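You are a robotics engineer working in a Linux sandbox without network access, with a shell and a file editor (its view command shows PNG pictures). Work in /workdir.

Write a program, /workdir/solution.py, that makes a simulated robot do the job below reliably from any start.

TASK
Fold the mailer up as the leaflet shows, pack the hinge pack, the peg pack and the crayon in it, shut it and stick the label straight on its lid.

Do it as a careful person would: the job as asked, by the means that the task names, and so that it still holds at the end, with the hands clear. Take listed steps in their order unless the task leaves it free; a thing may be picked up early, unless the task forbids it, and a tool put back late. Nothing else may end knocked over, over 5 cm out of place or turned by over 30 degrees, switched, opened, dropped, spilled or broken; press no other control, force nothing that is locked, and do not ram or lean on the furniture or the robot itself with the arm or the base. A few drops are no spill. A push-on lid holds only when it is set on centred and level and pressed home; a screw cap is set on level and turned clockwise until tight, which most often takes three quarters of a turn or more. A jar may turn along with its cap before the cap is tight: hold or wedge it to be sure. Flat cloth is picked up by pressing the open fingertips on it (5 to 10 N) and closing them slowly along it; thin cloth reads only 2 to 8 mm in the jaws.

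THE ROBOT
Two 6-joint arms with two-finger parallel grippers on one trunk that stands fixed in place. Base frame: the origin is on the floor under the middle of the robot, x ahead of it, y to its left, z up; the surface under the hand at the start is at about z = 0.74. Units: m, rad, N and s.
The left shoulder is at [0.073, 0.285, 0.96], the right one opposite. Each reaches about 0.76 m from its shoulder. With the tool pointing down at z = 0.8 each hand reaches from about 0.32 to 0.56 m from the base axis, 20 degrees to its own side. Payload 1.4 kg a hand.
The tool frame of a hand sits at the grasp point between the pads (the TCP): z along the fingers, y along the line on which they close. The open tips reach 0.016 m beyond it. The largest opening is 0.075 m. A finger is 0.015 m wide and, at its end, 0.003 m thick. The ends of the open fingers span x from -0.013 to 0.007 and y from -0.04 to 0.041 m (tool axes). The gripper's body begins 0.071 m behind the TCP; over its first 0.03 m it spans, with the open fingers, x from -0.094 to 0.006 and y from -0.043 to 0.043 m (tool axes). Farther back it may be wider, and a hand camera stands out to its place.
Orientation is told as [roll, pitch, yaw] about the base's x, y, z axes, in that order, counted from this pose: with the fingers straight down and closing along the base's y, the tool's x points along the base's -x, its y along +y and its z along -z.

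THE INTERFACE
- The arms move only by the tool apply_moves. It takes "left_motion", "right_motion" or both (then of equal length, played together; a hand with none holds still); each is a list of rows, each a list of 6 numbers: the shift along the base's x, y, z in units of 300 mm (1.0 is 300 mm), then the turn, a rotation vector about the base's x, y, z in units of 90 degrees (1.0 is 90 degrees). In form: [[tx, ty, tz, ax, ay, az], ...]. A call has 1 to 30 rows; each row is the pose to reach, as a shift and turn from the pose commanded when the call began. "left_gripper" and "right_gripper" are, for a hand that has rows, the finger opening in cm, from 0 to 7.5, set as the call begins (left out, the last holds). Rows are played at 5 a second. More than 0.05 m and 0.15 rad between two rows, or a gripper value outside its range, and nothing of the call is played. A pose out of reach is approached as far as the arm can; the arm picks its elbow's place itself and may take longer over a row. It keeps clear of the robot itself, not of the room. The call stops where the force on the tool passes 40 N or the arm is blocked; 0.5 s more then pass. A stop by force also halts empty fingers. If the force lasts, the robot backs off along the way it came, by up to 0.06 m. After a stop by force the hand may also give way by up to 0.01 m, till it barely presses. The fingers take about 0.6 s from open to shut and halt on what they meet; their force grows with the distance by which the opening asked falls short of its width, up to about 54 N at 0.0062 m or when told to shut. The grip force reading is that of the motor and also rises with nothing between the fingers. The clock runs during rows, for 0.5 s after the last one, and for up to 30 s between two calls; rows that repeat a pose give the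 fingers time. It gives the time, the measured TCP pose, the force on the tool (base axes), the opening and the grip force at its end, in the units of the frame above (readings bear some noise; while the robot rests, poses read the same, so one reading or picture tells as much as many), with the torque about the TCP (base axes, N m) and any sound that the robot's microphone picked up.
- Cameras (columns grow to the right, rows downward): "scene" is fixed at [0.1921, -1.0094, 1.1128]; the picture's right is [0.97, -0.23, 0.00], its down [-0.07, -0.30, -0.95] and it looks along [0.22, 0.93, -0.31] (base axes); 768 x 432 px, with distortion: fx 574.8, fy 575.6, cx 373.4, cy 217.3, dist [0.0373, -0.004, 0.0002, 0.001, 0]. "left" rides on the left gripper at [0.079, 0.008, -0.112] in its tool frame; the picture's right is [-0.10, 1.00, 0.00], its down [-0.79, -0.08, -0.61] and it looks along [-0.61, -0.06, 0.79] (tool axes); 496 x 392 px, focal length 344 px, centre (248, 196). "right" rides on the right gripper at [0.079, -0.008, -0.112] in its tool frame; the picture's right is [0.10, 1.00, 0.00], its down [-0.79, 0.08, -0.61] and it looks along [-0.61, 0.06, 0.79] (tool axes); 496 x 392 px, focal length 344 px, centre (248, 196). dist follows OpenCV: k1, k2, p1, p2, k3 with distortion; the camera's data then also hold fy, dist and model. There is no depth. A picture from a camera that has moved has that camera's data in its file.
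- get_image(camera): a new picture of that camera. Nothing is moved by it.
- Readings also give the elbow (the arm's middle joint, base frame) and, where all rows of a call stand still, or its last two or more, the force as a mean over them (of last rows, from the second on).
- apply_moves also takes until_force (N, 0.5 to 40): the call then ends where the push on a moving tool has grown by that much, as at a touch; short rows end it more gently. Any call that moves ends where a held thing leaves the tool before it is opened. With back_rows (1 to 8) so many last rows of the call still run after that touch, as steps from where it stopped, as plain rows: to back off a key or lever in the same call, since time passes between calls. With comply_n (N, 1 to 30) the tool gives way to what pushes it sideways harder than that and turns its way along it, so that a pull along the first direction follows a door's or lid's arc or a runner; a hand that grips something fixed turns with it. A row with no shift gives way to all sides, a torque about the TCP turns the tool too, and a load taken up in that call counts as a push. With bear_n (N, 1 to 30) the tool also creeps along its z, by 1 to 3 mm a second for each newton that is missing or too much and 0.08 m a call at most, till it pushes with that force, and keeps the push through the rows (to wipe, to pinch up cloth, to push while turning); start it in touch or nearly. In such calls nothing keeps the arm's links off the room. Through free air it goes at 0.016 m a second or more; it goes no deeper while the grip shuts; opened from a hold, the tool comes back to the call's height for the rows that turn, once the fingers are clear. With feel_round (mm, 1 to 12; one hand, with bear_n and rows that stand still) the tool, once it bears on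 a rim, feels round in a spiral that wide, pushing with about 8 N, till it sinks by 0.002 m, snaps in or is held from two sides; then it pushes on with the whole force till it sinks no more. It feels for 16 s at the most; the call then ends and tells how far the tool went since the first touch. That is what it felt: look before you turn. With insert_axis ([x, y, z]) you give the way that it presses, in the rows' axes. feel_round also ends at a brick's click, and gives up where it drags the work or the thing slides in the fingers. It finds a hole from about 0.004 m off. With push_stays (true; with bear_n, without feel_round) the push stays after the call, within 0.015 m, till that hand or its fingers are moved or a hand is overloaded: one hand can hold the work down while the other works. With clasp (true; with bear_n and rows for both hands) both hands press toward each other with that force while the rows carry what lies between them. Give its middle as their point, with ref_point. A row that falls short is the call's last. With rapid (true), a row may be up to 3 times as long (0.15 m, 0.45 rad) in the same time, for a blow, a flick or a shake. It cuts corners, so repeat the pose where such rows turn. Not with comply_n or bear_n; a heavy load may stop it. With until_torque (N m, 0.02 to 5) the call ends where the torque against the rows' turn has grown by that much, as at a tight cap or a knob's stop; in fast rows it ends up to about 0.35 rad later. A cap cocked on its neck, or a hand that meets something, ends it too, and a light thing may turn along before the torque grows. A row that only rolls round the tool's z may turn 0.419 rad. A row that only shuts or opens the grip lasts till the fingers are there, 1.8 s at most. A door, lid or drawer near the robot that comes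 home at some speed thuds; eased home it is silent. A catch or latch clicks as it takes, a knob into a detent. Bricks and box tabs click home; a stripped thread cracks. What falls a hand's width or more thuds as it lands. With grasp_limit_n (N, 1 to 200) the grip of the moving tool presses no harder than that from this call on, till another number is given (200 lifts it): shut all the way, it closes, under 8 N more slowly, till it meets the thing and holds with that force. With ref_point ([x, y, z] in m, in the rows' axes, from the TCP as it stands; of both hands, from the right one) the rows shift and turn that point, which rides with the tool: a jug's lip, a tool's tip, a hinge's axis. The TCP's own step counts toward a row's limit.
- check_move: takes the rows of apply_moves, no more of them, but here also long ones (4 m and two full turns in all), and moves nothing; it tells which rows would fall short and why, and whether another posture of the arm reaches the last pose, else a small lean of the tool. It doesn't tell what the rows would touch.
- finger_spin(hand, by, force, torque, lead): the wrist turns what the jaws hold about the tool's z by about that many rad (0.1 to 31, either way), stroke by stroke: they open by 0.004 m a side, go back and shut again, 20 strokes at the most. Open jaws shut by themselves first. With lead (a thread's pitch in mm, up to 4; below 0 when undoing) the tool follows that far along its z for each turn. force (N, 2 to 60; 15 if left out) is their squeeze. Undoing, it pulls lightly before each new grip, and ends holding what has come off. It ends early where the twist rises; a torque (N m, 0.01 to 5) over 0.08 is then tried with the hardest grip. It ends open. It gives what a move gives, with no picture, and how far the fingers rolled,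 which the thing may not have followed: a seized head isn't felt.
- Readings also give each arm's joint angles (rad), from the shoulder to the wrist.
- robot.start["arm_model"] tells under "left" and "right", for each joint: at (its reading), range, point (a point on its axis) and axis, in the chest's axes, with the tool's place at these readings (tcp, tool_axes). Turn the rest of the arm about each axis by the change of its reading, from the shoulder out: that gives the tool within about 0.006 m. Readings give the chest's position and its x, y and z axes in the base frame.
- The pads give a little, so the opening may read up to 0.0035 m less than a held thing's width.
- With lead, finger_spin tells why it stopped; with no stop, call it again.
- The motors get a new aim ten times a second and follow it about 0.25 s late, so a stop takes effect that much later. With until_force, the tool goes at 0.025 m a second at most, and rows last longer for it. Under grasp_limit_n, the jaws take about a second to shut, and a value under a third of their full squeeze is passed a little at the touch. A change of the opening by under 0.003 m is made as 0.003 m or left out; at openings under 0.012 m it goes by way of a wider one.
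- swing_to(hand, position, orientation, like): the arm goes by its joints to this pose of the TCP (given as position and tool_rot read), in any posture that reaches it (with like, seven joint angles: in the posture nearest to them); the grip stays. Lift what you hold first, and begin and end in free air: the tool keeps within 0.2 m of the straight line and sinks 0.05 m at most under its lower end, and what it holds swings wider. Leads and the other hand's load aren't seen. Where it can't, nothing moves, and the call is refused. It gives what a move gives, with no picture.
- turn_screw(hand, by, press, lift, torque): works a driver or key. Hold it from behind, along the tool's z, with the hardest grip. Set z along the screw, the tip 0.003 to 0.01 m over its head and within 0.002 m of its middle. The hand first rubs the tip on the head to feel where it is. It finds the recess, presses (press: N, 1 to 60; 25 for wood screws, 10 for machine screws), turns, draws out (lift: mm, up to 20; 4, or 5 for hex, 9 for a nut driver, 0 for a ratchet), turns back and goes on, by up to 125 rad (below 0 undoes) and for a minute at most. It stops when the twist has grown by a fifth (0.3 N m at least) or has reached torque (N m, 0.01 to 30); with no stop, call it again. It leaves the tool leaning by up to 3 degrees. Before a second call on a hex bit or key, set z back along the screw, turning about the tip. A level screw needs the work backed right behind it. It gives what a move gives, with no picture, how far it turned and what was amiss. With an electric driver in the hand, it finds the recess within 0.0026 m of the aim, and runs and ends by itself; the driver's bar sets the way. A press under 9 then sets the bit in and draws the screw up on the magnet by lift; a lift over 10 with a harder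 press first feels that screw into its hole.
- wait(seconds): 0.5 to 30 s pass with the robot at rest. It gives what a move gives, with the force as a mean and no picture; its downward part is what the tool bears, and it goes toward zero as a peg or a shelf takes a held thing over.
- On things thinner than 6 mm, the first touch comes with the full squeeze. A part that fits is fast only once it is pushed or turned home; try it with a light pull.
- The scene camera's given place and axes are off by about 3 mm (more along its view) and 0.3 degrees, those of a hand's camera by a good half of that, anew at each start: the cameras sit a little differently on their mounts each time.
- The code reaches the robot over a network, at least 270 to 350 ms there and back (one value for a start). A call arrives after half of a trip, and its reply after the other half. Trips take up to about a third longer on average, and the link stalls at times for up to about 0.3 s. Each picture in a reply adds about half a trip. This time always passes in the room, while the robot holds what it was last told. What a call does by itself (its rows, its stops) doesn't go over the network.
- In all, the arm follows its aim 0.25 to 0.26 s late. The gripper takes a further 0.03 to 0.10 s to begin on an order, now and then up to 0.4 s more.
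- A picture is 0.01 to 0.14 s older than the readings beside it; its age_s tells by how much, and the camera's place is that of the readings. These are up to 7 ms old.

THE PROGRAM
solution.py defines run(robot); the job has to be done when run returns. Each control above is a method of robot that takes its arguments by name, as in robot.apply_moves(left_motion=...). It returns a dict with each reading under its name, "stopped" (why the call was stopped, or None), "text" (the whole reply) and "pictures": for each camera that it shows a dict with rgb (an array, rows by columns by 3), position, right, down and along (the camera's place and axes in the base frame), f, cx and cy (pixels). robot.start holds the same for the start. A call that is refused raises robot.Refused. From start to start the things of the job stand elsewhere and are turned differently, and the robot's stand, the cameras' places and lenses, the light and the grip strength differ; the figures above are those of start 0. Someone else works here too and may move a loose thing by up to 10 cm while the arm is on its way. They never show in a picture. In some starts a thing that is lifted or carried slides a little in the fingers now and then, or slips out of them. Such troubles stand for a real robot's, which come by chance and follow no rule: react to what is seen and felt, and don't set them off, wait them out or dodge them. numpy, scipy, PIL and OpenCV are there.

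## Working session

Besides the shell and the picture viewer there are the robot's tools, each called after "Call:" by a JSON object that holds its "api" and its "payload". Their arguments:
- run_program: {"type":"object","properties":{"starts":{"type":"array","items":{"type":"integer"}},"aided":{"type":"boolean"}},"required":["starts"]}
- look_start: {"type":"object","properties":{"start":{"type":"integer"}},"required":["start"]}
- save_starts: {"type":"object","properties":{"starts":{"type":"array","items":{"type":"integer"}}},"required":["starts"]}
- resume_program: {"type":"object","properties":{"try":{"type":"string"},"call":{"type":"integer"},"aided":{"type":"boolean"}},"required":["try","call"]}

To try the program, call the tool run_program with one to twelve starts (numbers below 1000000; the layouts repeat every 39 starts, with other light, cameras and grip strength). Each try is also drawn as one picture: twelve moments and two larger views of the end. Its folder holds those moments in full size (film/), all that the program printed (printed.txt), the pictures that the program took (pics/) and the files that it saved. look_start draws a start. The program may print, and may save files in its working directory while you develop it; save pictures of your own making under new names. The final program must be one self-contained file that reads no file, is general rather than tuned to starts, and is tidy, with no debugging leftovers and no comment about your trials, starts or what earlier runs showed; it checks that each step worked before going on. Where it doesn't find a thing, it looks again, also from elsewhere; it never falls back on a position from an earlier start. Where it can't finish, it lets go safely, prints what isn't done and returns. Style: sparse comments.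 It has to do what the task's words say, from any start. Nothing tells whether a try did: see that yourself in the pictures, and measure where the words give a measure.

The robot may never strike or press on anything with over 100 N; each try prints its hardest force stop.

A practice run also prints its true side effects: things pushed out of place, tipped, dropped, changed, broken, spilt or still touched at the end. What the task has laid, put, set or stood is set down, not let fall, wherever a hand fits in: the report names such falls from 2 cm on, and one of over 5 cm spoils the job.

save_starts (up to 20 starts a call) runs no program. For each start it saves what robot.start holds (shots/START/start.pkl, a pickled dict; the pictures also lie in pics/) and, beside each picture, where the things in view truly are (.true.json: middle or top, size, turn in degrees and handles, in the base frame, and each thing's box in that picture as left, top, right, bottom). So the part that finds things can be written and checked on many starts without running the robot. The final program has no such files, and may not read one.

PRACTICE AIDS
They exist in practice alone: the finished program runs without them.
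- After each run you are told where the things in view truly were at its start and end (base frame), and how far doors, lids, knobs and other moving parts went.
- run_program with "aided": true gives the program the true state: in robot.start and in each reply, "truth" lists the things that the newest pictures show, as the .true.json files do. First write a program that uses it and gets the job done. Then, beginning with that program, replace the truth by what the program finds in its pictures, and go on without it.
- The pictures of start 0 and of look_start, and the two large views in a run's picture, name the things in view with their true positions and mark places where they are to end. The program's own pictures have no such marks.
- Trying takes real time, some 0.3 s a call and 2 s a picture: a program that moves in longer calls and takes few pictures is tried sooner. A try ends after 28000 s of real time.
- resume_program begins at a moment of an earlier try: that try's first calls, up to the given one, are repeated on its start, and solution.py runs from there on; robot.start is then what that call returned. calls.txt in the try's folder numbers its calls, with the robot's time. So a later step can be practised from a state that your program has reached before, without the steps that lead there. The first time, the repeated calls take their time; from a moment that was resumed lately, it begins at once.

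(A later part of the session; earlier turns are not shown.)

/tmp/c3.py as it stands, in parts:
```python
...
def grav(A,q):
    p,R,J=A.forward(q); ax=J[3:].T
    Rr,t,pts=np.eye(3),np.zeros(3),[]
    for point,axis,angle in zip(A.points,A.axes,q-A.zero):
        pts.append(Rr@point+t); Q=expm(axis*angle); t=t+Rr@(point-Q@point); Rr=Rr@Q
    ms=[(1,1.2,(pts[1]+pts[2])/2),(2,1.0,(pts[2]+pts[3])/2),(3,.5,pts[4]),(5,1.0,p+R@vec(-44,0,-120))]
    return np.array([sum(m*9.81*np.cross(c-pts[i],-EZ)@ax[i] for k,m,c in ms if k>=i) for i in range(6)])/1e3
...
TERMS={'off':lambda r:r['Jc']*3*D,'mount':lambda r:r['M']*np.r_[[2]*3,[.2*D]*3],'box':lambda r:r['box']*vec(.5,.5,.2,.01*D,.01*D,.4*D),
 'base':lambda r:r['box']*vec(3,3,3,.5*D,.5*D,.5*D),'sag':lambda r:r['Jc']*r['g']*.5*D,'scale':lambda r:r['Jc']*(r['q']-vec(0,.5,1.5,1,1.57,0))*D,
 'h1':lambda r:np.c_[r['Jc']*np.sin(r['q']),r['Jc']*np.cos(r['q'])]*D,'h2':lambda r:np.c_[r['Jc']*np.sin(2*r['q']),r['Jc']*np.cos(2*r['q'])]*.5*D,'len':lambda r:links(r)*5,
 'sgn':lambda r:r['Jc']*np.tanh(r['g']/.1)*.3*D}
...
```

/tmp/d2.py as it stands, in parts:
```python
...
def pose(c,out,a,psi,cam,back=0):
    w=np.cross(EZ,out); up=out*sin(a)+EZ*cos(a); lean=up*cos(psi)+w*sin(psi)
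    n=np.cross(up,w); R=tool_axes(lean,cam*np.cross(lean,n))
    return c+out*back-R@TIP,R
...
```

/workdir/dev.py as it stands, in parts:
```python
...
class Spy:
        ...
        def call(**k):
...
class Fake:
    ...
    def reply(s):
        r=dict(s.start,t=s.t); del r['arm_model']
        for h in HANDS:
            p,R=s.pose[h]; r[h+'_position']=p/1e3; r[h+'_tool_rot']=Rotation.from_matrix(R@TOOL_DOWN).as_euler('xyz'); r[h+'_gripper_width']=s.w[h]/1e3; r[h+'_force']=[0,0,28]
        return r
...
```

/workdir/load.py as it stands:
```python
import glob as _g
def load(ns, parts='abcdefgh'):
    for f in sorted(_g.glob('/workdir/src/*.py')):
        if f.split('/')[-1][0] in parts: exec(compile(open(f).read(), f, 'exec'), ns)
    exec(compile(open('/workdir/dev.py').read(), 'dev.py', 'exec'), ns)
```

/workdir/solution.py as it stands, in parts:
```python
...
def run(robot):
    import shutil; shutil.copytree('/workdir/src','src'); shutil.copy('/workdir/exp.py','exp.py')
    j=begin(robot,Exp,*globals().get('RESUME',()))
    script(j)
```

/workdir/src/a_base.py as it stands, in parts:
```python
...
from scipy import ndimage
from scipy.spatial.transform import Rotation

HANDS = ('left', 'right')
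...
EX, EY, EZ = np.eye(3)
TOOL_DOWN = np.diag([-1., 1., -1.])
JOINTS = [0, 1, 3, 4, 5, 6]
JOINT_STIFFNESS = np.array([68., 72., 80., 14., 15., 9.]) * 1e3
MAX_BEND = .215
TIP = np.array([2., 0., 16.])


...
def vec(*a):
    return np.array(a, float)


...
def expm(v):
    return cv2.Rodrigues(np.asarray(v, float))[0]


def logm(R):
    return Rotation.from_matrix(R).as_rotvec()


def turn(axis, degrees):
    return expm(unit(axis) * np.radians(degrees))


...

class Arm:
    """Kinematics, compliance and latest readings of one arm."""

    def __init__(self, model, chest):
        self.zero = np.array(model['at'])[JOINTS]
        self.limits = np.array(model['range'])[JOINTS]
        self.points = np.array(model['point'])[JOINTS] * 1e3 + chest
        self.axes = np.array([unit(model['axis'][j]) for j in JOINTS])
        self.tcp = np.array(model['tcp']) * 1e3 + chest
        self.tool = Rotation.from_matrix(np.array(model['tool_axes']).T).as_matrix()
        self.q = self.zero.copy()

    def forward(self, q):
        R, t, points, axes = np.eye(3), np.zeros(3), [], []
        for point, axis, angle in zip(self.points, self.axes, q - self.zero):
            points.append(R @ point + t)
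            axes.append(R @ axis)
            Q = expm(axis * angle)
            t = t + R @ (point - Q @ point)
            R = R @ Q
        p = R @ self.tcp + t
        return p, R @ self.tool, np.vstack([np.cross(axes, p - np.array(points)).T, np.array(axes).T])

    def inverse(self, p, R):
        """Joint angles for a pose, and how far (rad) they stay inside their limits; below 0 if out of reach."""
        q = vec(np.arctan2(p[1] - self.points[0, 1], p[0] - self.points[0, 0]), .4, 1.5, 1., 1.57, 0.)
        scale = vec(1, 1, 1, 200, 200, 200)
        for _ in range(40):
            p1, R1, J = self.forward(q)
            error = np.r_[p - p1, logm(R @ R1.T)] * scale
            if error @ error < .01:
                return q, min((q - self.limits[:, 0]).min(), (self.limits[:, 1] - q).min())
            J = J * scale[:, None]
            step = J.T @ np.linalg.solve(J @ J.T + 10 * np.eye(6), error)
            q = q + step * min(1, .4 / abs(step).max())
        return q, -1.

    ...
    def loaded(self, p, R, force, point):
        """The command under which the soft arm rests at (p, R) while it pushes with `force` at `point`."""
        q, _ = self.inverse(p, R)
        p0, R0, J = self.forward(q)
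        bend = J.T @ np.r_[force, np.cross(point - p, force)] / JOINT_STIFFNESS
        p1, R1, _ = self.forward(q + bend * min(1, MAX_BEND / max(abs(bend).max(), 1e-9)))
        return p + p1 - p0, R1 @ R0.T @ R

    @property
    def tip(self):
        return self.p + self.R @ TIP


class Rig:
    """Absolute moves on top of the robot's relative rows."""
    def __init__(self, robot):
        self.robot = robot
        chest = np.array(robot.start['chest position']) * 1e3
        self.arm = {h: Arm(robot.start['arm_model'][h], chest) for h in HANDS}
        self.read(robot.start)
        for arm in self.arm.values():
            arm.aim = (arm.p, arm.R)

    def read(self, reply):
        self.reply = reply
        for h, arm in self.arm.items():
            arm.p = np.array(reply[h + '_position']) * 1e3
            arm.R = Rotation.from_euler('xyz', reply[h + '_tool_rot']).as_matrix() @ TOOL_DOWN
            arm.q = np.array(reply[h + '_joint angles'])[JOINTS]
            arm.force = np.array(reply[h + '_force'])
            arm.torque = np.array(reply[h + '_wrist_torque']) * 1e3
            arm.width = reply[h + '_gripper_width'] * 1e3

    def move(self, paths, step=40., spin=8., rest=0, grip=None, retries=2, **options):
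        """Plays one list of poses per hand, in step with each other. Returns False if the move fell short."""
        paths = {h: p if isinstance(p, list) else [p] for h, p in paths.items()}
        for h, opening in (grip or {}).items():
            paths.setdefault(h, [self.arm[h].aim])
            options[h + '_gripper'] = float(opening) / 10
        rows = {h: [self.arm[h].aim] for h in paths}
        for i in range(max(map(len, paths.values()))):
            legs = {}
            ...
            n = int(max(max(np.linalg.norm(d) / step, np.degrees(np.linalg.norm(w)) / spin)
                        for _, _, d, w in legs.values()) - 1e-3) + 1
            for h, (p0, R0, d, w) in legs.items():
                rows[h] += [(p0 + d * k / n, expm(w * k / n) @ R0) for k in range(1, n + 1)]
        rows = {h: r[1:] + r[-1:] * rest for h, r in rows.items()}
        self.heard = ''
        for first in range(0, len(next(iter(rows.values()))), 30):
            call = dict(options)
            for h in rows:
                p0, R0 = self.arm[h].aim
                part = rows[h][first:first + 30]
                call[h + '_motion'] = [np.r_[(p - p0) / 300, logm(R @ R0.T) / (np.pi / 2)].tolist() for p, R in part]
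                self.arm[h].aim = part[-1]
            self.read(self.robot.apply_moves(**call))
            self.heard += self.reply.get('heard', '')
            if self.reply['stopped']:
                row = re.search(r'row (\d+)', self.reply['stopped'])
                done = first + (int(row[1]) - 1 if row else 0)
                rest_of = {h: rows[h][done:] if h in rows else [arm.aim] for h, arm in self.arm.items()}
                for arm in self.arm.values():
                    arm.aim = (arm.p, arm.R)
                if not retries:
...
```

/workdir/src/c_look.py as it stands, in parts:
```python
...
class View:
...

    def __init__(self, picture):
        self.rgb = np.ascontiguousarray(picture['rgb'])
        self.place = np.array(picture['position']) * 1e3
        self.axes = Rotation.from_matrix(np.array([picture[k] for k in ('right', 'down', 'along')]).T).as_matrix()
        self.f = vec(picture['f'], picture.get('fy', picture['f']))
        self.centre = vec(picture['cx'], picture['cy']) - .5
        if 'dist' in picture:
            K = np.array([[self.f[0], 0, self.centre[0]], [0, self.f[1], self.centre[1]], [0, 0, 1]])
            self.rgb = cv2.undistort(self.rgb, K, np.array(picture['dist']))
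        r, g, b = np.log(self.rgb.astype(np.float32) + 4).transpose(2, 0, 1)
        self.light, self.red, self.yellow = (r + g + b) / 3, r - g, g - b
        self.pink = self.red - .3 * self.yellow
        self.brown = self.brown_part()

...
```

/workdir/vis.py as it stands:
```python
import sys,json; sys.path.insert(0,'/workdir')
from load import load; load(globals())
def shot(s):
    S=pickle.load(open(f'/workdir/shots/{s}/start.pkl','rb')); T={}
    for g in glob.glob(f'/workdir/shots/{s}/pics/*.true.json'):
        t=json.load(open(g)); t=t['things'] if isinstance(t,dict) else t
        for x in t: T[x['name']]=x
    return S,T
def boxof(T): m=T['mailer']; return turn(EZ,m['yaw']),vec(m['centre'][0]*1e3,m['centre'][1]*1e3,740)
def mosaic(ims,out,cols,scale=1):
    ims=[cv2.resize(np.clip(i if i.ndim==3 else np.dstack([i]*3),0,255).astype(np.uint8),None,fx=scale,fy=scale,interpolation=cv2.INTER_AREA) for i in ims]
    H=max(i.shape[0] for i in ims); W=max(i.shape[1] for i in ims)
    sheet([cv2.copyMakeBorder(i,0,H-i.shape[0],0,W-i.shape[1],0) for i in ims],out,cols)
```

```bash
cd /workdir && cat /tmp/c1.py; echo -----; cat /tmp/c3.py; echo -----; cat /tmp/d3.py; echo ----; cat /tmp/d2.py; cat lg; cat mont.py
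```

```text
exec(open('/workdir/vis.py').read())
B=Blank(); run=sys.argv[1]; out=[]
for f in sorted(glob.glob(f'/workdir/runs/{run}/p*_*.pkl')):
    d=pickle.load(open(f,'rb')); h=f[:-4].split('_')[-1]; R,t=boxof(d['T']); V=View(d['pic']); p0,A0=V.place,V.axes
    fit,I=B.align(V,R,t,scales=(14,10,6,3.5,2,1.3)); L=d['last']
    out.append(dict(n=d['n'],h=h,fit=fit,I=I,p0=p0,A0=A0,p1=V.place,A1=V.axes,q=np.array(L[h+'_joint angles'])[JOINTS],F=np.array(L[h+'_force']),M=np.array(L[h+'_wrist_torque'])*1e3,
        p=np.array(L[h+'_position'])*1e3,R=Rotation.from_euler('xyz',L[h+'_tool_rot']).as_matrix()@TOOL_DOWN,box=(R,t)))
pickle.dump(out,open(f'/workdir/v/cal_{run}.pkl','wb'))
-----
exec(open('/workdir/vis.py').read())
np.set_printoptions(precision=2)
def skew(v): return np.cross(np.eye(3),v)
def grav(A,q):
    p,R,J=A.forward(q); ax=J[3:].T
    Rr,t,pts=np.eye(3),np.zeros(3),[]
    for point,axis,angle in zip(A.points,A.axes,q-A.zero):
        pts.append(Rr@point+t); Q=expm(axis*angle); t=t+Rr@(point-Q@point); Rr=Rr@Q
    ms=[(1,1.2,(pts[1]+pts[2])/2),(2,1.0,(pts[2]+pts[3])/2),(3,.5,pts[4]),(5,1.0,p+R@vec(-44,0,-120))]
    return np.array([sum(m*9.81*np.cross(c-pts[i],-EZ)@ax[i] for k,m,c in ms if k>=i) for i in range(6)])/1e3
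def rows(run,h):
    S,T=shot(int(run.split('start')[1])%39); A=Arm(S['arm_model'][h],vec(0,0,960)); out=[]
    for d in pickle.load(open(f'/workdir/v/cal_{run}.pkl','rb')):
        if d['h']!=h or d['fit']<.33 or abs(d['F'][2])>10: continue
        p,R,J=A.forward(d['q']); y=np.r_[d['p1']-d['p0'],logm(d['A1']@d['A0'].T)]
        X=np.eye(6); X[:3,3:]=-skew(d['p0']-p); Jc=X@J
        C=np.linalg.inv(d['I']+1e-9*np.eye(6))+np.diag([.3**2]*3+[np.radians(.05)**2]*3)
        Tt=np.eye(6); Tt[:3,3:]=-skew(d['p']+d['R']@TIP-d['p0'])
        Bx=np.eye(6); Bx[:3,3:]=-skew(d['p0']-d['box'][1])
        M=np.kron(np.eye(2),d['R'])
        out.append(dict(y=y,Jc=Jc,W=np.linalg.cholesky(np.linalg.inv(C)).T,Tt=Tt,box=Bx,M=M,q=d['q'],g=grav(A,d['q']),n=d['n'],R=d['R'],A=A))
    return out
D=np.radians(1)
def links(r):
    A=r['A']; Rr=np.eye(3); cols=[]
    for i,(axis,angle) in enumerate(zip(A.axes,r['q']-A.zero)):
        Rr=Rr@expm(axis*angle)
        if i in(1,2): cols.append(np.r_[Rr@unit(A.points[i+1]-A.points[i]),0,0,0])
    return np.array(cols).T
TERMS={'off':lambda r:r['Jc']*3*D,'mount':lambda r:r['M']*np.r_[[2]*3,[.2*D]*3],'box':lambda r:r['box']*vec(.5,.5,.2,.01*D,.01*D,.4*D),
 'base':lambda r:r['box']*vec(3,3,3,.5*D,.5*D,.5*D),'sag':lambda r:r['Jc']*r['g']*.5*D,'scale':lambda r:r['Jc']*(r['q']-vec(0,.5,1.5,1,1.57,0))*D,
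 'h1':lambda r:np.c_[r['Jc']*np.sin(r['q']),r['Jc']*np.cos(r['q'])]*D,'h2':lambda r:np.c_[r['Jc']*np.sin(2*r['q']),r['Jc']*np.cos(2*r['q'])]*.5*D,'len':lambda r:links(r)*5,
 'sgn':lambda r:r['Jc']*np.tanh(r['g']/.1)*.3*D}
def fit(Rs,terms):
    X=[np.hstack([TERMS[t](r) for t in terms]) for r in Rs]; n=X[0].shape[1]
    H=[(r['W']@x).T@(r['W']@x) for r,x in zip(Rs,X)]; g=[(r['W']@x).T@(r['W']@r['y']) for r,x in zip(Rs,X)]
    th=np.linalg.solve(sum(H)+np.eye(n),sum(g)); res=[]; chi=[]
    for i,r in enumerate(Rs):
        t=np.linalg.solve(sum(H)-H[i]+np.eye(n),sum(g)-g[i]); e=r['y']-X[i]@t; res.append(r['Tt']@e); chi.append(np.sum((r['W']@e)**2))
    res=np.array(res); return th,np.sqrt((res[:,:3]**2).mean(0)),np.degrees(np.sqrt((res[:,3:]**2).mean())),np.mean(chi)/6
if __name__=='__main__':
  for run in('049_start25','049_start7'):
    for h in HANDS:
        Rs=rows(run,h); print(run,h,len(Rs))
        for extra in((),('base',),('sag',),('scale',),('h1',),('h2',),('len',),('sgn',),('sag','base'),('sag','scale'),('sag','h1','base','len')):
            th,e,w,chi=fit(Rs,('off','mount','box')+extra); print('  ',extra,e,round(w,2),'chi',round(chi,1),'off',th[:6]*3,'mnt',th[6:9]*2,'x',th[18:24])
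-----
import sys,json; sys.path.insert(0,'/workdir')
from load import load; load(globals())
M=np.array([(30,45,0),(30,-45,0),(-30,-45,0),(-30,45,0)],float)
def corners(rgb):
    f=cv2.GaussianBlur(rgb.astype(np.float32),(0,0),.8)
    blue=(f[...,2]>1.6*f[...,0])&(f[...,2]>110); white=(f.min(2)>150)&(f[...,2]>.8*f[...,0])
    m=cv2.morphologyEx((blue|white).astype(np.uint8),cv2.MORPH_CLOSE,np.ones((5,5)))
    m=cv2.morphologyEx(m,cv2.MORPH_OPEN,np.ones((5,5)))
    lab,n=ndimage.label(m); k=np.bincount(lab[blue],minlength=2)[1:].argmax()+1
    c=cv2.convexHull(max(cv2.findContours((lab==k).astype(np.uint8),0,1)[0],key=len))
    return cv2.approxPolyN(c,4)[0].astype(float) if hasattr(cv2,'approxPolyN') else None
print(cv2.__version__)
for run,n in (('047',241),('048',244),('048',246),('048',254)):
    d=pickle.load(open(f'runs/{run}_start25/p{n}_right.pkl','rb')); P=d['pic']
    C=np.array([P['right'],P['down'],P['along']]).T; o=np.array(P['position'])*1e3
    L=d['T']['label']; c=np.array(L['centre'])*1e3; A=turn(EZ,L['yaw'])
    X=(M@A.T+c-o)@C; uv=X[:,:2]/X[:,2:]*P['f']+(P['cx'],P['cy'])
    q=corners(P['rgb']); sh=q.mean(0)-uv.mean(0); q=np.array([q[np.linalg.norm(q-u-sh,axis=1).argmin()] for u in uv])
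    K=np.array([[P['f'],0,P['cx']],[0,P['f'],P['cy']],[0,0,1]])
    ok,rv,tv=cv2.solvePnP(M,q,K,None,cv2.Rodrigues(C.T@A)[0],(C.T@(c-o))[:,None].copy(),True)
    Rl=C@cv2.Rodrigues(rv)[0]; cl=o+C@tv.ravel()
    print(n,q.tolist(),'seen-true centre',cl-c,'end',cl-45*Rl[:,1]-c+45*A[:,1],'rot',np.degrees(logm(Rl@A.T)),'q',np.degrees(d['last']['right_joint angles']).round())
----
import sys,json; sys.path.insert(0,'/workdir')
from load import load; load(globals())
f=Fake(25,(400,10,-92)); j=Shutting(f); A=j.rig.arm['right']
def pose(c,out,a,psi,cam,back=0):
    w=np.cross(EZ,out); up=out*sin(a)+EZ*cos(a); lean=up*cos(psi)+w*sin(psi)
    n=np.cross(up,w); R=tool_axes(lean,cam*np.cross(lean,n))
    return c+out*back-R@TIP,R
opts=[(a,psi,cam) for a in (45,55,65) for psi in (-60,-30,0,30,60) for cam in(-1,1)]
box=[A.slack(pose(vec(365,0,803),-EX,*o),pose(vec(390,0,860),-EX,*o)) for o in opts]
rows=[]
for s in range(39):
    T={}
    for g in glob.glob(f'/workdir/shots/{s}/pics/*.true.json'):
        t=json.load(open(g)); t=t['things'] if isinstance(t,dict) else t
        for x in t: T[x['name']]=x
    L=T['label']; c=np.array(L['centre'])*1e3; out=-turn(EZ,L['yaw'])[:,1]; e=c+out*33
    rows.append([min(A.slack(pose(e,out,*o)),A.slack(pose(e,out,*o,25))) for o in opts])
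rows=np.array(rows)
for o,b,r in zip(opts,box,rows.T): print(o,round(b),(r>3).sum(),'cam',pose(vec(0,0,0),-EX,*o)[1][:,0].round(2), np.where(r<=3)[0] if (r>3).sum()>24 else '')
best=np.minimum(rows,box).max(1); print(best.round())
print([(s,opts[np.minimum(rows[s],box).argmax()]) for s in range(39) if best[s]<20])
#!/bin/bash
# lg run [from line] [cols]; hides the walls that are locked
for d in /workdir/runs/$1*; do echo $d; tail -n +${2:-1} $d/log.txt | sed -E 's/stopped in row [0-9]+ \([a-z]+ hand\): the held thing left the tool; the commanded pose is now the( measured one)?/LEFT/g' | if [ -z "$ALL" ]; then sed -E 's/ (t|i|o|fe|be)[LR]\??=(8[5-9]|9[0-5])//g'; else cat; fi | cut -c1-${3:-220}; done
import sys, cv2, numpy as np
# mont.py out cols scale files...
out=sys.argv[1]; cols=int(sys.argv[2]); s=float(sys.argv[3]); ims=[]
for f in sys.argv[4:]:
    roi=None
    if ':' in f: f,r=f.split(':'); roi=list(map(int,r.split(',')))
    im=cv2.imread(f)
    if roi: im=im[roi[1]:roi[3],roi[0]:roi[2]]
    im=cv2.resize(im,None,fx=s,fy=s,interpolation=cv2.INTER_CUBIC if s>1 else cv2.INTER_AREA)
    cv2.putText(im,f.split('/')[-1][:-4],(4,14),0,.5,(0,255,255),1); ims.append(im)
H=max(i.shape[0] for i in ims); W=max(i.shape[1] for i in ims)
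ims=[cv2.copyMakeBorder(i,0,H-i.shape[0],0,W-i.shape[1],0) for i in ims]
while len(ims)%cols: ims.append(np.zeros((H,W,3),np.uint8))
cv2.imwrite(out,np.vstack([np.hstack(ims[i:i+cols]) for i in range(0,len(ims),cols)]))
```

View /workdir/start0/pics/000_scene.png

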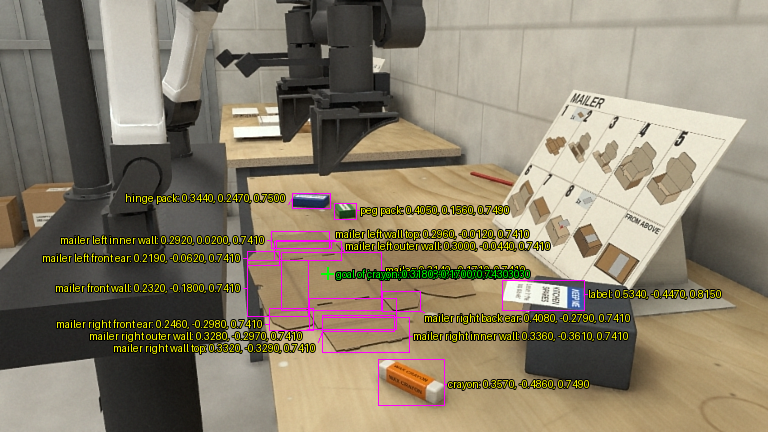

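```bash
cd /workdir && cat > /tmp/f1.py <<'E'
exec(open('/tmp/c3.py').read().split("if __name__")[0])
def recs(run):
    f=open(f'/workdir/runs/{run}/rec.pkl','rb'); out=[]
    while 1:
        try: out.append(pickle.load(f))
        except EOFError: return out
for run in('049_start25','049_start7'):
    S,T=shot(int(run.split('start')[1])%39); Rs=recs(run)
    for h in HANDS:
        A=Arm(S['arm_model'][h],vec(0,0,960)); E=[];G=[];Sg=[]; prev=None; fk=[]
        for d in Rs:
            r=d['r']; q=np.array(r[h+'_joint angles'])[JOINTS]
            p=np.array(r[h+'_position'])*1e3; R=Rotation.from_euler('xyz',r[h+'_tool_rot']).as_matrix()@TOOL_DOWN
            if prev is not None and d['tag'] in('pose','rep') and abs(q-prev).max()>.01 or prev is not None and d['tag']=='rep' and np.allclose(d['aim'][h][0],p,atol=30) and abs(q-prev).max()>.001:
                qa,_=A.inverse(*d['aim'][h]); qr,_=A.inverse(p,R); fk.append(np.linalg.norm(A.forward(q)[0]-p))
                if d['tag']=='pose': E.append(np.degrees(qa-qr)); G.append(grav(A,q)); Sg.append(np.degrees(q-prev))
            prev=q
        E,G,Sg=map(np.array,(E,G,Sg)); print(run,h,len(E),'fk',np.max(fk).round(2))
        for i in range(6):
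            ok=abs(Sg[:,i])>6; X=np.c_[np.ones(ok.sum()),G[ok,i],np.sign(Sg[ok,i])]; c=np.linalg.lstsq(X,E[ok,i],rcond=1e-3)[0]
            print('  j',i,'n',ok.sum(),'const,grav,fric',c,'rms',E[ok,i].std().round(2),'->',(E[ok,i]-X@c).std().round(2),'g range',G[:,i].min().round(1),G[:,i].max().round(1))
E
python3 /tmp/f1.py
```

```text
049_start25 left 23 fk 1.06
  j 0 n 19 const,grav,fric [-0.01  0.    0.15] rms 0.18 -> 0.09 g range 0.0 0.0
  j 1 n 16 const,grav,fric [ 0.27 -0.02  0.4 ] rms 0.41 -> 0.16 g range 5.2 11.8
  j 2 n 18 const,grav,fric [-1.06  0.21  0.17] rms 0.32 -> 0.27 g range 4.3 5.4
  j 3 n 16 const,grav,fric [ 0.13 -0.6   0.  ] rms 0.26 -> 0.22 g range 0.2 0.9
  j 4 n 19 const,grav,fric [ 0.04 -0.02  0.3 ] rms 0.33 -> 0.13 g range -0.1 0.3
  j 5 n 18 const,grav,fric [ 0.05 -0.    0.35] rms 0.39 -> 0.16 g range -0.0 0.0
049_start25 right 23 fk 0.76
  j 0 n 17 const,grav,fric [-0.03  0.    0.17] rms 0.19 -> 0.09 g range 0.0 0.0
  j 1 n 15 const,grav,fric [ 0.38 -0.04  0.44] rms 0.45 -> 0.17 g range 3.5 11.8
  j 2 n 18 const,grav,fric [-1.27  0.27  0.18] rms 0.33 -> 0.28 g range 3.8 5.6
  j 3 n 15 const,grav,fric [-0.17  0.14  0.02] rms 0.32 -> 0.32 g range -0.1 1.0
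  j 4 n 18 const,grav,fric [-0.03 -0.34  0.33] rms 0.38 -> 0.13 g range -0.3 0.2
  j 5 n 16 const,grav,fric [-0.05  0.    0.25] rms 0.29 -> 0.17 g range -0.0 0.0
049_start7 left 23 fk 0.84
  j 0 n 17 const,grav,fric [0.03 0.   0.13] rms 0.15 -> 0.06 g range 0.0 0.0
  j 1 n 16 const,grav,fric [ 0.27 -0.04  0.38] rms 0.37 -> 0.15 g range 5.6 11.9
  j 2 n 15 const,grav,fric [0.02 0.02 0.09] rms 0.24 -> 0.23 g range 4.4 5.5
  j 3 n 13 const,grav,fric [-0.2   0.07  0.15] rms 0.3 -> 0.27 g range 0.2 0.9
  j 4 n 18 const,grav,fric [-0.1   0.52  0.33] rms 0.31 -> 0.11 g range -0.1 0.3
  j 5 n 17 const,grav,fric [0.02 0.   0.31] rms 0.34 -> 0.15 g range -0.0 0.0
049_start7 right 23 fk 0.91
  j 0 n 14 const,grav,fric [-0.03  0.    0.19] rms 0.22 -> 0.1 g range 0.0 0.0
  j 1 n 19 const,grav,fric [ 0.   -0.01  0.28] rms 0.39 -> 0.28 g range 4.6 11.6
  j 2 n 18 const,grav,fric [-0.44  0.13  0.1 ] rms 0.27 -> 0.24 g range 4.2 5.6
  j 3 n 17 const,grav,fric [-0.19  0.03  0.15] rms 0.29 -> 0.25 g range -0.1 1.0
  j 4 n 17 const,grav,fric [0.02 0.42 0.29] rms 0.28 -> 0.1 g range -0.3 0.1
  j 5 n 18 const,grav,fric [-0.06 -0.    0.2 ] rms 0.27 -> 0.18 g range -0.0 0.0
```

```bash
cd /workdir && python3 - <<'E'
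import re
s=open('src/a_base.py').read()
s=s.replace('''MAX_BEND = .215
''','''MAX_BEND = .215
TABLE = 740.
''')
s=s.replace('''class Arm:
    """Kinematics, compliance and latest readings of one arm."""

    def __init__(self, model, chest):''','''def shifted(pose, error):
    """A pose after a small shift and turn along its own axes."""
    p, R = pose
    return p + R @ error[:3], R @ expm(error[3:])


class Arm:
    """Kinematics, compliance, errors and latest readings of one arm."""

    def __init__(self, model, chest):''')
s=s.replace('''        self.q = self.zero.copy()

    def forward(self, q):
        R, t, points, axes = np.eye(3), np.zeros(3), [], []
        for point, axis, angle in zip(self.points, self.axes, q - self.zero):
            points.append(R @ point + t)
            axes.append(R @ axis)
            Q = expm(axis * angle)
            t = t + R @ (point - Q @ point)
            R = R @ Q
        p = R @ self.tcp + t
        return p, R @ self.tool, np.vstack([np.cross(axes, p - np.array(points)).T, np.array(axes).T])
''','''        self.offset, self.sag, self.stand, self.mount = np.zeros((4, 6))

    def chain(self, q):
        R, t, points, axes = np.eye(3), np.zeros(3), [], []
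        for point, axis, angle in zip(self.points, self.axes, q - self.zero):
            points.append(R @ point + t)
            axes.append(R @ axis)
            Q = expm(axis * angle)
            t = t + R @ (point - Q @ point)
            R = R @ Q
        return R @ self.tcp + t, R @ self.tool, np.array(points), np.array(axes)

    def forward(self, q):
        p, R, points, axes = self.chain(q)
        return p, R, np.vstack([np.cross(axes, p - points).T, axes.T])

    def true(self, pose, q):
        """Where something on the hand really is, if it is read at `pose` with joint angles q."""
        p0, R0, points, axes = self.chain(q)
        masses = ((1, 1.2, points[1:3].mean(0)), (2, 1., points[2:4].mean(0)), (3, .5, points[4]),
                  (5, 1., p0 + R0 @ (-44, 0, -120)))
        weight = sum(mass * (np.arange(6) <= link) * (np.cross(EZ, centre - points) * axes).sum(1)
                     for link, mass, centre in masses) * 9.81e-3
        p1, R1, _, _ = self.chain(q + self.offset + self.sag * weight)
        Q, tilt = R1 @ R0.T, expm(self.stand[3:])
        return points[0] + self.stand[:3] + tilt @ (p1 + Q @ (pose[0] - p0) - points[0]), tilt @ Q @ pose[1]

    def order(self, pose):
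        """The command that really brings the hand to `pose`."""
        q, _ = self.inverse(*pose)
        p, R = pose
        for _ in range(2):
            p1, R1 = self.true((p, R), q - self.offset)
            p, R = p + pose[0] - p1, pose[1] @ R1.T @ R
        return p, R
''')
s=s.replace("return q, min((q - self.limits[:, 0]).min(), (self.limits[:, 1] - q).min())",
 "return q, (np.array([q - self.offset - self.limits[:, 0], self.limits[:, 1] - q + self.offset])).min()")
s=s.replace('''        self.read(robot.start)
        for arm in self.arm.values():
            arm.aim = (arm.p, arm.R)

    def read(self, reply):
        self.reply = reply
        for h, arm in self.arm.items():
            arm.p = np.array(reply[h + '_position']) * 1e3
            arm.R = Rotation.from_euler('xyz', reply[h + '_tool_rot']).as_matrix() @ TOOL_DOWN
            arm.q = np.array(reply[h + '_joint angles'])[JOINTS]
''','''        self.read(robot.start)
        for arm in self.arm.values():
            arm.halt()

    def read(self, reply):
        self.reply = reply
        for h, arm in self.arm.items():
            arm.reading = (np.array(reply[h + '_position']) * 1e3,
                           Rotation.from_euler('xyz', reply[h + '_tool_rot']).as_matrix() @ TOOL_DOWN)
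            arm.q = np.array(reply[h + '_joint angles'])[JOINTS]
            arm.p, arm.R = arm.true(arm.reading, arm.q)
''')
s=s.replace('''    @property
    def tip(self):''','''    def halt(self):
        """After a stop the robot takes the measured pose for its command."""
        self.sent, self.aim = self.reading, (self.p, self.R)

    @property
    def tip(self):''')
s=s.replace('''                p0, R0 = self.arm[h].aim
                part = rows[h][first:first + 30]
                call[h + '_motion'] = [np.r_[(p - p0) / 300, logm(R @ R0.T) / (np.pi / 2)].tolist() for p, R in part]
                self.arm[h].aim = part[-1]
''','''                arm, part = self.arm[h], rows[h][first:first + 30]
                (p0, R0), orders = arm.sent, [arm.order(pose) for pose in part]
                call[h + '_motion'] = [np.r_[(p - p0) / 300, logm(R @ R0.T) / (np.pi / 2)].tolist() for p, R in orders]
                arm.aim, arm.sent = part[-1], orders[-1]
''')
s=s.replace('''                for arm in self.arm.values():
                    arm.aim = (arm.p, arm.R)
                if not retries''','''                for arm in self.arm.values():
                    arm.halt()
                if not retries''')
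s=s.replace('''                for h in rows:
                    self.arm[h].aim = (self.arm[h].p, self.arm[h].R)
''','''                for h in rows:
                    self.arm[h].halt()
''')
s=s.replace('step=40., spin=8.','step=40., spin=7.5')
open('src/a_base.py','w').write(s)

s=open('src/c_look.py').read()
s=s.replace('''    def __init__(self, picture):
        self.rgb = np.ascontiguousarray(picture['rgb'])
        self.place = np.array(picture['position']) * 1e3
        self.axes = Rotation.from_matrix(np.array([picture[k] for k in ('right', 'down', 'along')]).T).as_matrix()
''','''    def __init__(self, picture, camera, q=None):
        self.rgb, self.camera, self.q = np.ascontiguousarray(picture['rgb']), camera, q
        axes = Rotation.from_matrix(np.array([picture[k] for k in ('right', 'down', 'along')]).T).as_matrix()
        self.place, self.axes = self.reading = np.array(picture['position']) * 1e3, axes
''')
s+='''

class Calibration:
    """Fits the arms' errors, the cameras' mounts and the blank's places to all sights of the flat blank."""
    ARM_MEAN = np.radians([[0] * 6, (0, .07, .05, .4, .5, 0), [0] * 6, [0] * 6])
    ARM_SPREAD = np.array([np.radians((1.5, 1.5, 1.5, 3, 3, 3)), np.radians((0, .04, .04, .3, .4, 0)),
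                           (1, 1, 1, .002, .002, .002), (2, 2, 2.5, .004, .004, .004)])
    SCENE_SPREAD = vec(3, 3, 6, .006, .006, .006)
    NOISE = np.diag(vec(.7, .7, .7, .003, .003, .003) ** 2)

    def __init__(self, rig):
        self.rig, self.sights, self.blanks = rig, [], []
        self.errors = np.zeros(54)
        self.adopt(self.errors)

    def adopt(self, errors):
        for arm, part in zip(self.rig.arm.values(), errors[:48].reshape(2, 4, 6)):
            arm.offset, arm.sag, arm.stand, arm.mount = self.ARM_MEAN + self.ARM_SPREAD * part
        self.scene = self.SCENE_SPREAD * errors[48:54]

    def camera(self, view):
        if view.camera == 'scene':
            return shifted(view.reading, self.scene)
        arm = self.rig.arm[view.camera]
        return shifted(arm.true(view.reading, view.q), arm.mount)

    def add(self, view, information):
        """Notes a view that has been aligned with the blank at its latest place."""
        R, t = placed(self.blanks[-1])
        M = np.kron(np.eye(2), R)
        weight = np.linalg.inv(M.T @ np.linalg.inv(information + 1e-9 * np.eye(6)) @ M + self.NOISE)
        self.sights.append((view, len(self.blanks) - 1, R.T @ (view.place - t), R.T @ view.axes,
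                            np.linalg.cholesky((weight + weight.T) / 2).T))

    def fit(self):
        first = np.ravel(self.blanks)

        def misses(x):
            self.adopt(x)
            blanks, rows = [placed(b) for b in (first + x[54:] * 30).reshape(-1, 3)], [x]
            for view, index, place, axes, weight in self.sights:
                (R, t), (p, A) = blanks[index], self.camera(view)
                miss = weight @ np.r_[R.T @ (p - t) - place, logm(R.T @ A @ axes.T)]
                rows.append(miss / (1 + miss @ miss / 25) ** .25)
            return np.concatenate(rows)

        x = least_squares(misses, np.r_[self.errors, first * 0], max_nfev=6).x
        self.errors, self.blanks = x[:54], list((first + x[54:] * 30).reshape(-1, 3))
        self.adopt(x)
        self.rig.read(self.rig.reply)
        for arm in self.rig.arm.values():
            arm.aim = arm.true(arm.sent, arm.q)
'''
open('src/c_look.py','w').write(s)
s=open('src/a_base.py').read()
s=s.replace("from scipy.spatial.transform","from scipy.optimize import least_squares\nfrom scipy.spatial.transform")
s=s.replace('''def shifted(pose''','''def placed(spot):
    """(R, t) of a thing that lies on the table at (x, y, yaw)."""
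    return turn(EZ, spot[2]), vec(spot[0], spot[1], TABLE)


def shifted(pose''')
open('src/a_base.py','w').write(s)
E
cat > /tmp/c4.py <<'E'
exec(open('/workdir/vis.py').read())
np.set_printoptions(precision=1)
class V: pass
def calib(run,pick=None):
    st=int(run.split('start')[1]); f=Fake(st%39); rig=Rig(f); C=Calibration(rig); D=pickle.load(open(f'/workdir/v/cal_{run}.pkl','rb'))
    R,t=D[0]['box']; C.blanks=[vec(t[0],t[1],np.degrees(logm(R)[2]))]; b0=C.blanks[0].copy()
    use=[d for d in D if d['fit']>.33 and abs(d['F'][2])<10 and np.allclose(d['box'][1],t,atol=1.5)]
    if pick: use=pick(use)
    for d in use:
        v=V(); v.camera=d['h']; v.q=d['q']; v.reading=(d['p0'],d['A0']); v.place,v.axes=d['p1'],d['A1']; C.add(v,d['I'])
    C.fit(); return C,rig,D,b0
if __name__=='__main__':
  for run in('049_start25','049_start7'):
    t0=time.time(); C,rig,D,b0=calib(run); print(run,len(C.sights),'blank err',C.blanks[0]-b0,round(time.time()-t0,1),'s')
    full={h:[rig.arm[h].true((d['p'],d['R']),d['q']) for d in D if d['h']==h] for h in HANDS}
    for h in HANDS:
        A=rig.arm[h]; print(' ',h,'off',np.degrees(A.offset),'sag',np.degrees(A.sag)*10,'stand',A.stand[:3],'mount',A.mount[:3])
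        for d in [d for d in D if d['h']==h][-6:]:
            p,R=A.true((d['p'],d['R']),d['q']); print('     tip z',(p+R@TIP)[2].round(1),'raw',(d['p']+d['R']@TIP)[2].round(1),'lowest',min((p+R@vec(x,y,16))[2] for x in(-3,7) for y in(-3,3)).round(1),d['F'])
    for n in(3,5,8):
        E=[]
        for seed in range(3):
            rng=np.random.default_rng(seed)
            C2,rig2,_,_=calib(run,lambda u:[x for h in HANDS for x in rng.permutation([d for d in u if d['h']==h])[:n]])
            R2,t2=placed(C2.blanks[0]); R1,t1=placed(C.blanks[0])
            for h in HANDS:
                for d,(p,R) in zip([d for d in D if d['h']==h],full[h]):
                    p2,Q=rig2.arm[h].true((d['p'],d['R']),d['q']); E.append(R2.T@(p2+Q@TIP-t2)-R1.T@(p+R@TIP-t1))
        print('  n',n,'rms',np.sqrt(np.mean(np.square(E),0)),'max',abs(np.array(E)).max(0))
E
python3 /tmp/c4.py
```

```text
049_start25 54 blank err [8.5 1.  0.2] 15.3 s
  left off [ 0.  -1.5  1.1 -3.2  1.4  0.9] sag [ 0.   0.7  0.6  3.5 -0.3  0. ] stand [ 0.  -2.3  0.4] mount [-0.8  0.1 -0.1]
     tip z 743.2 raw 742.9 lowest 741.8 [0.5 0.  4.1]
     tip z 740.1 raw 739.9 lowest 738.7 [-0.3  1.7 26.5]
     tip z 738.4 raw 738.3 lowest 737.1 [-1.3 -4.6 24.9]
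     tip z 740.8 raw 740.7 lowest 739.4 [ 1.7  8.9 27.2]
     tip z 740.8 raw 740.6 lowest 739.3 [-6.7  1.9 24.1]
     tip z 735.1 raw 735.1 lowest 733.8 [ 6.5  1.3 27.8]
  right off [ 0.7 -0.9  0.1 -2.9  1.5 -1. ] sag [0.  0.6 0.5 3.5 3.9 0. ] stand [-0.   2.3  0.8] mount [-0.6 -0.3 -0.7]
     tip z 744.6 raw 742.3 lowest 743.0 [-0.1 -0.2  2.3]
     tip z 740.7 raw 738.5 lowest 739.2 [-1.4 -2.6 26.1]
     tip z 737.1 raw 735.2 lowest 735.8 [ 0.   3.5 26.3]
     tip z 742.8 raw 740.6 lowest 741.3 [-3.6 -8.7 27.3]
     tip z 742.8 raw 740.5 lowest 741.2 [-6.9  0.1 24.8]
     tip z 737.2 raw 735.3 lowest 735.8 [ 6.  -5.5 29.5]
  n 3 rms [1.  1.4 1.3] max [2.5 4.1 3.6]
  n 5 rms [0.7 0.9 1.9] max [2.8 3.7 4.3]
  n 8 rms [0.6 0.7 0.9] max [1.9 2.2 2.6]
049_start7 54 blank err [-6.4  1.9  0.2] 14.0 s
  left off [-0.8 -1.1  0.8  1.8 -0.9 -5.5] sag [0.  0.6 0.5 4.6 4.3 0. ] stand [ 0.1 -2.  -0.5] mount [-1.1  2.3  5.6]
     tip z 744.6 raw 746.2 lowest 743.5 [-0.6  0.5  4.8]
     tip z 737.9 raw 739.2 lowest 736.9 [ 0.7  0.7 26.1]
     tip z 736.4 raw 737.4 lowest 735.4 [ 0.6 -6.3 25.6]
     tip z 740.1 raw 741.6 lowest 739.0 [ 2.6  8.6 26.9]
     tip z 739.9 raw 741.3 lowest 738.8 [-3.9  0.3 24.8]
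     tip z 736.1 raw 737.2 lowest 735.1 [ 9.1  0.1 26.6]
  right off [ 1.1 -1.   0.2  0.6  2.   0.6] sag [0.  0.8 0.5 6.4 2.9 0. ] stand [-0.1  2.   0.5] mount [-0.4 -0.   0.4]
     tip z 744.8 raw 744.5 lowest 743.6 [ 0.3 -0.1  3.7]
     tip z 741.7 raw 741.5 lowest 740.6 [ 0.4 -0.3 24.5]
     tip z 740.6 raw 740.3 lowest 739.6 [ 1.7  5.8 24.7]
     tip z 742.4 raw 742.2 lowest 741.3 [ 0.2 -8.  26.5]
     tip z 742.4 raw 742.2 lowest 741.3 [-5.1 -0.7 23.6]
     tip z 738.3 raw 738.0 lowest 737.3 [ 7.8 -2.6 27.4]
  n 3 rms [1.1 1.4 1.8] max [3.  3.5 4.1]
  n 5 rms [0.9 1.4 1.1] max [2.2 3.8 2.6]
  n 8 rms [0.6 0.6 0.6] max [1.2 1.6 1.7]
```

```bash
cd /workdir && cat > /tmp/c5.py <<'E'
exec(open('/tmp/c3.py').read().split("if __name__")[0])
# joint fit of both arms with a common blank term
def links2(r):
    A=r['A']; Rr=np.eye(3); cols=[]
    for i,(axis,angle) in enumerate(zip(A.axes,r['q']-A.zero)):
        Rr=Rr@expm(axis*angle)
        if i<5: cols+= [np.r_[Rr[:,k],0,0,0] for k in range(3)]
    return np.array(cols).T
TERMS['geo']=lambda r:links2(r)*1.
TERMS['stand']=lambda r:r['box']*vec(3,3,3,.01*D,.01*D,.01*D)
TERMS['tilt']=lambda r:r['box']*vec(.01,.01,.01,.5*D,.5*D,.01*D)
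TERMS['zoom']=lambda r:np.r_[r['cam']*.01,0,0,0][:,None]
TERMS['sc']=lambda r:np.r_[r['ray']*.01,0,0,0][:,None]
def both(run,terms,free):
    blocks=[]
    for k,h in enumerate(HANDS):
        Rs=rows(run,h); DD={d['n']:d for d in pickle.load(open(f'/workdir/v/cal_{run}.pkl','rb'))}
        for r in Rs:
            d=DD[r['n']]; r['cam']=d['A1'][:,2]*(740-d['p1'][2])/d['A1'][2,2]; r['ray']=d['p1']-d['box'][1]
            x=np.hstack([TERMS[t](r) for t in terms]); n=x.shape[1]; X=np.zeros((6,2*n+3)); X[:,k*n:k*n+n]=x; X[:,-3:]=-r['box'][:,[0,1,5]]*vec(free,free,free*.3*D)
            blocks.append((r['W']@X,r['W']@r['y']))
    X=np.vstack([b[0] for b in blocks]); y=np.concatenate([b[1] for b in blocks]); H=X.T@X+np.eye(X.shape[1]); th=np.linalg.solve(H,X.T@y)
    chi=((y-X@th)**2).sum(); ev=chi+th@th+np.linalg.slogdet(H)[1]
    print(' ',terms[2:],'free',free,'chi',round(chi/len(y),2),'evid',round(ev),'blank',-th[-3:]*vec(free,free,free*.3),'sd',np.sqrt(np.diag(np.linalg.inv(H))[-3:-1])*free,'L',th[n-3:n],'R',th[2*n-3:2*n])
for run in('049_start25','049_start7'):
    print(run)
    for ex in(('sag',),('sag','stand'),('sag','tilt'),('sag','zoom'),('sag','sc'),('sag','geo'),('sag','len'),('sag','scale'),('sag','h1'),('sag','sgn')):
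        for free in(.3,30): both(run,('off','mount')+ex,free)
E
sed -i "s/def grav(A,q):/def grav(A,q):/" /tmp/c3.py; python3 /tmp/c5.py | cut -c1-170
```

```text
049_start25
  ('sag',) free 0.3 chi 7.4 evid 3021 blank [-5.83 -0.28 -0.1 ] sd [0.17 0.2 ] L [ 0.6  -0.54  0.05] R [ 0.2   0.52 -0.02]
  ('sag',) free 30 chi 6.85 evid 2487 blank [-8.61 -0.3  -0.09] sd [0.21 0.28] L [ 0.74 -1.08  0.04] R [ 0.33 -0.07 -0.02]
  ('sag', 'stand') free 0.3 chi 5.31 evid 2034 blank [-0.18  0.01 -0.  ] sd [0.3 0.3] L [ 2.01 -2.    0.07] R [-2.98 -3.17 -0.07]
  ('sag', 'stand') free 30 chi 5.32 evid 2033 blank [-9.08  0.29 -0.06] sd [2.14 3.18] L [ 2.   -1.96  0.02] R [-2.98 -3.13 -0.02]
  ('sag', 'tilt') free 0.3 chi 4.74 evid 1916 blank [-2.97 -0.25 -0.12] sd [0.22 0.24] L [ 0.75 -1.39  2.07] R [-0.58 -1.66 -2.21]
  ('sag', 'tilt') free 30 chi 4.44 evid 1733 blank [-6.21 -0.51 -0.13] sd [0.32 0.48] L [ 0.77 -0.84  1.12] R [-0.81 -1.03 -1.12]
  ('sag', 'zoom') free 0.3 chi 7.4 evid 3024 blank [-5.79 -0.2  -0.09] sd [0.17 0.2 ] L [-0.53  0.05  0.07] R [ 0.47 -0.02 -0.25]
  ('sag', 'zoom') free 30 chi 6.82 evid 2488 blank [-8.74 -0.19 -0.07] sd [0.21 0.29] L [-1.05  0.04  0.31] R [-0.06 -0.02  0.08]
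  ('sag', 'sc') free 0.3 chi 6.98 evid 2913 blank [-5.93 -0.42 -0.12] sd [0.17 0.2 ] L [-0.48  0.05 -0.64] R [ 0.39 -0.02 -0.83]
  ('sag', 'sc') free 30 chi 6.4 evid 2357 blank [-8.77 -0.67 -0.12] sd [0.21 0.28] L [-1.01  0.05 -0.59] R [-0.26 -0.02 -0.99]
  ('sag', 'geo') free 0.3 chi 6.01 evid 2379 blank [-3.34  0.35 -0.13] sd [0.23 0.26] L [-0.93 -1.55  0.35] R [-1.59  1.6   0.73]
  ('sag', 'geo') free 30 chi 5.41 evid 2074 blank [-8.69  2.73  0.17] sd [0.38 0.64] L [-0.22 -1.37 -0.4 ] R [-1.23  1.79  0.4 ]
  ('sag', 'len') free 0.3 chi 7.46 evid 3009 blank [-5.41  0.34 -0.04] sd [0.2  0.25] L [ 0.05  0.1  -0.05] R [-0.02 -0.25 -0.16]
  ('sag', 'len') free 30 chi 6.58 evid 2424 blank [-10.08   1.52   0.09] sd [0.28 0.49] L [0.04 0.46 0.23] R [-0.02  0.11  0.06]
  ('sag', 'scale') free 0.3 chi 6.98 evid 2948 blank [-5.76 -0.73 -0.14] sd [0.2  0.23] L [ 0.29  0.2  -0.  ] R [ 0.06 -0.01  0.04]
  ('sag', 'scale') free 30 chi 6.09 evid 2307 blank [-10.03  -2.44  -0.3 ] sd [0.26 0.4 ] L [ 0.18  0.4  -0.01] R [0.27 0.07 0.03]
  ('sag', 'h1') free 0.3 chi 6.41 evid 2835 blank [-5.87 -0.76 -0.14] sd [0.2  0.23] L [-0.25 -0.04  0.13] R [ 0.69  0.07 -0.24]
  ('sag', 'h1') free 30 chi 5.45 evid 2155 blank [-10.4   -2.59  -0.31] sd [0.26 0.41] L [ 0.05 -0.21  0.11] R [ 0.54 -0.02 -0.27]
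  ('sag', 'sgn') free 0.3 chi 7.39 evid 3030 blank [-5.84 -0.3  -0.1 ] sd [0.17 0.2 ] L [0.51 0.09 0.28] R [-0.15 -0.06 -0.13]
  ('sag', 'sgn') free 30 chi 6.83 evid 2495 blank [-8.62 -0.35 -0.09] sd [0.21 0.28] L [0.45 0.02 0.26] R [-0.21 -0.14 -0.11]
049_start7
  ('sag',) free 0.3 chi 6.68 evid 2680 blank [ 4.39 -1.68 -0.23] sd [0.17 0.19] L [1.35 0.49 0.01] R [ 1.45 -0.34  0.  ]
  ('sag',) free 30 chi 6.39 evid 2360 blank [ 6.13 -2.12 -0.26] sd [0.22 0.27] L [1.27 0.65 0.  ] R [ 1.45 -0.12  0.  ]
  ('sag', 'stand') free 0.3 chi 5.12 evid 1972 blank [ 0.13 -0.02 -0.02] sd [0.3 0.3] L [ 1.82 -1.82 -0.03] R [-2.67 -2.34  0.01]
  ('sag', 'stand') free 30 chi 5.12 evid 1979 blank [ 6.15 -2.29 -0.21] sd [2.23 3.18] L [ 1.82 -1.86  0.02] R [-2.69 -2.36 -0.02]
  ('sag', 'tilt') free 0.3 chi 5.17 evid 2203 blank [ 4.36 -1.58 -0.17] sd [0.21 0.24] L [ 0.72 -0.1  -0.72] R [-0.9   0.02  0.52]
  ('sag', 'tilt') free 30 chi 4.5 evid 1769 blank [ 8.08 -3.5  -0.35] sd [0.3  0.43] L [ 0.44 -1.07  0.96] R [-0.94 -0.46 -0.96]
  ('sag', 'zoom') free 0.3 chi 6.66 evid 2669 blank [ 4.23 -1.76 -0.24] sd [0.18 0.19] L [0.51 0.01 0.23] R [-0.29  0.    0.44]
  ('sag', 'zoom') free 30 chi 6.38 evid 2362 blank [ 6.01 -2.19 -0.27] sd [0.23 0.28] L [0.66 0.   0.18] R [-0.11  0.    0.19]
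  ('sag', 'sc') free 0.3 chi 5.96 evid 2389 blank [ 3.79 -1.54 -0.25] sd [0.18 0.2 ] L [ 0.47  0.   -1.3 ] R [-0.25  0.   -0.77]
  ('sag', 'sc') free 30 chi 5.72 evid 2145 blank [ 5.4  -1.98 -0.28] sd [0.23 0.3 ] L [ 0.61  0.   -1.16] R [-0.08  0.   -0.62]
  ('sag', 'geo') free 0.3 chi 5.82 evid 2369 blank [ 3.66 -1.1  -0.15] sd [0.23 0.26] L [-0.45 -0.3  -1.08] R [-0.2   1.68 -0.33]
  ('sag', 'geo') free 30 chi 5.17 evid 2012 blank [ 8.17 -3.58 -0.31] sd [0.36 0.58] L [-1.61 -0.78 -0.4 ] R [-0.36  1.73  0.01]
  ('sag', 'len') free 0.3 chi 6.52 evid 2556 blank [ 3.6  -0.74 -0.15] sd [0.19 0.23] L [0.01 0.3  0.4 ] R [ 0.    0.25 -0.01]
  ('sag', 'len') free 30 chi 6.26 evid 2341 blank [ 5.67 -1.32 -0.18] sd [0.24 0.39] L [0.01 0.1  0.27] R [ 0.    0.17 -0.07]
  ('sag', 'scale') free 0.3 chi 6.17 evid 2478 blank [ 3.26 -1.57 -0.18] sd [0.19 0.22] L [0.31 0.21 0.06] R [-0.43 -0.04  0.06]
  ('sag', 'scale') free 30 chi 5.91 evid 2270 blank [ 4.95 -2.77 -0.31] sd [0.25 0.34] L [0.36 0.15 0.05] R [-0.34 -0.01  0.06]
  ('sag', 'h1') free 0.3 chi 5.7 evid 2367 blank [ 3.17 -1.4  -0.18] sd [0.19 0.22] L [0.42 0.73 0.18] R [ 0.53 -0.03  0.01]
  ('sag', 'h1') free 30 chi 5.46 evid 2177 blank [ 4.88 -2.47 -0.3 ] sd [0.26 0.35] L [0.4  0.81 0.17] R [ 0.41 -0.07  0.01]
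  ('sag', 'sgn') free 0.3 chi 6.44 evid 2614 blank [ 4.37 -1.69 -0.23] sd [0.17 0.19] L [1.18 0.78 0.04] R [ 0.77 -0.27  0.02]
  ('sag', 'sgn') free 30 chi 6.15 evid 2297 blank [ 6.1  -2.15 -0.26] sd [0.22 0.27] L [1.43 0.78 0.02] R [ 0.74 -0.3   0.02]
```

```bash
cd /workdir; ls runs/048_start25/pics | head -20; python3 mont.py v/m.png 3 .85 runs/048_start25/pics/*right*.png 2>/dev/null; python3 - <<'E'
import cv2,glob
fs=sorted(glob.glob('/workdir/runs/048_start25/pics/*right*.png'))+sorted(glob.glob('/workdir/runs/047_start25/pics/*right*.png')); print(fs)
E
```

```text
294_scene.json
294_scene.png
296_left.json
296_left.png
299_right.json
299_right.png
301_right.json
301_right.png
303_right.json
303_right.png
305_right.json
305_right.png
307_right.json
307_right.png
309_right.json
309_right.png
310_scene.json
310_scene.png
['/workdir/runs/048_start25/pics/299_right.png', '/workdir/runs/048_start25/pics/301_right.png', '/workdir/runs/048_start25/pics/303_right.png', '/workdir/runs/048_start25/pics/305_right.png', '/workdir/runs/048_start25/pics/307_right.png', '/workdir/runs/048_start25/pics/309_right.png', '/workdir/runs/047_start25/pics/295_right.png']
```

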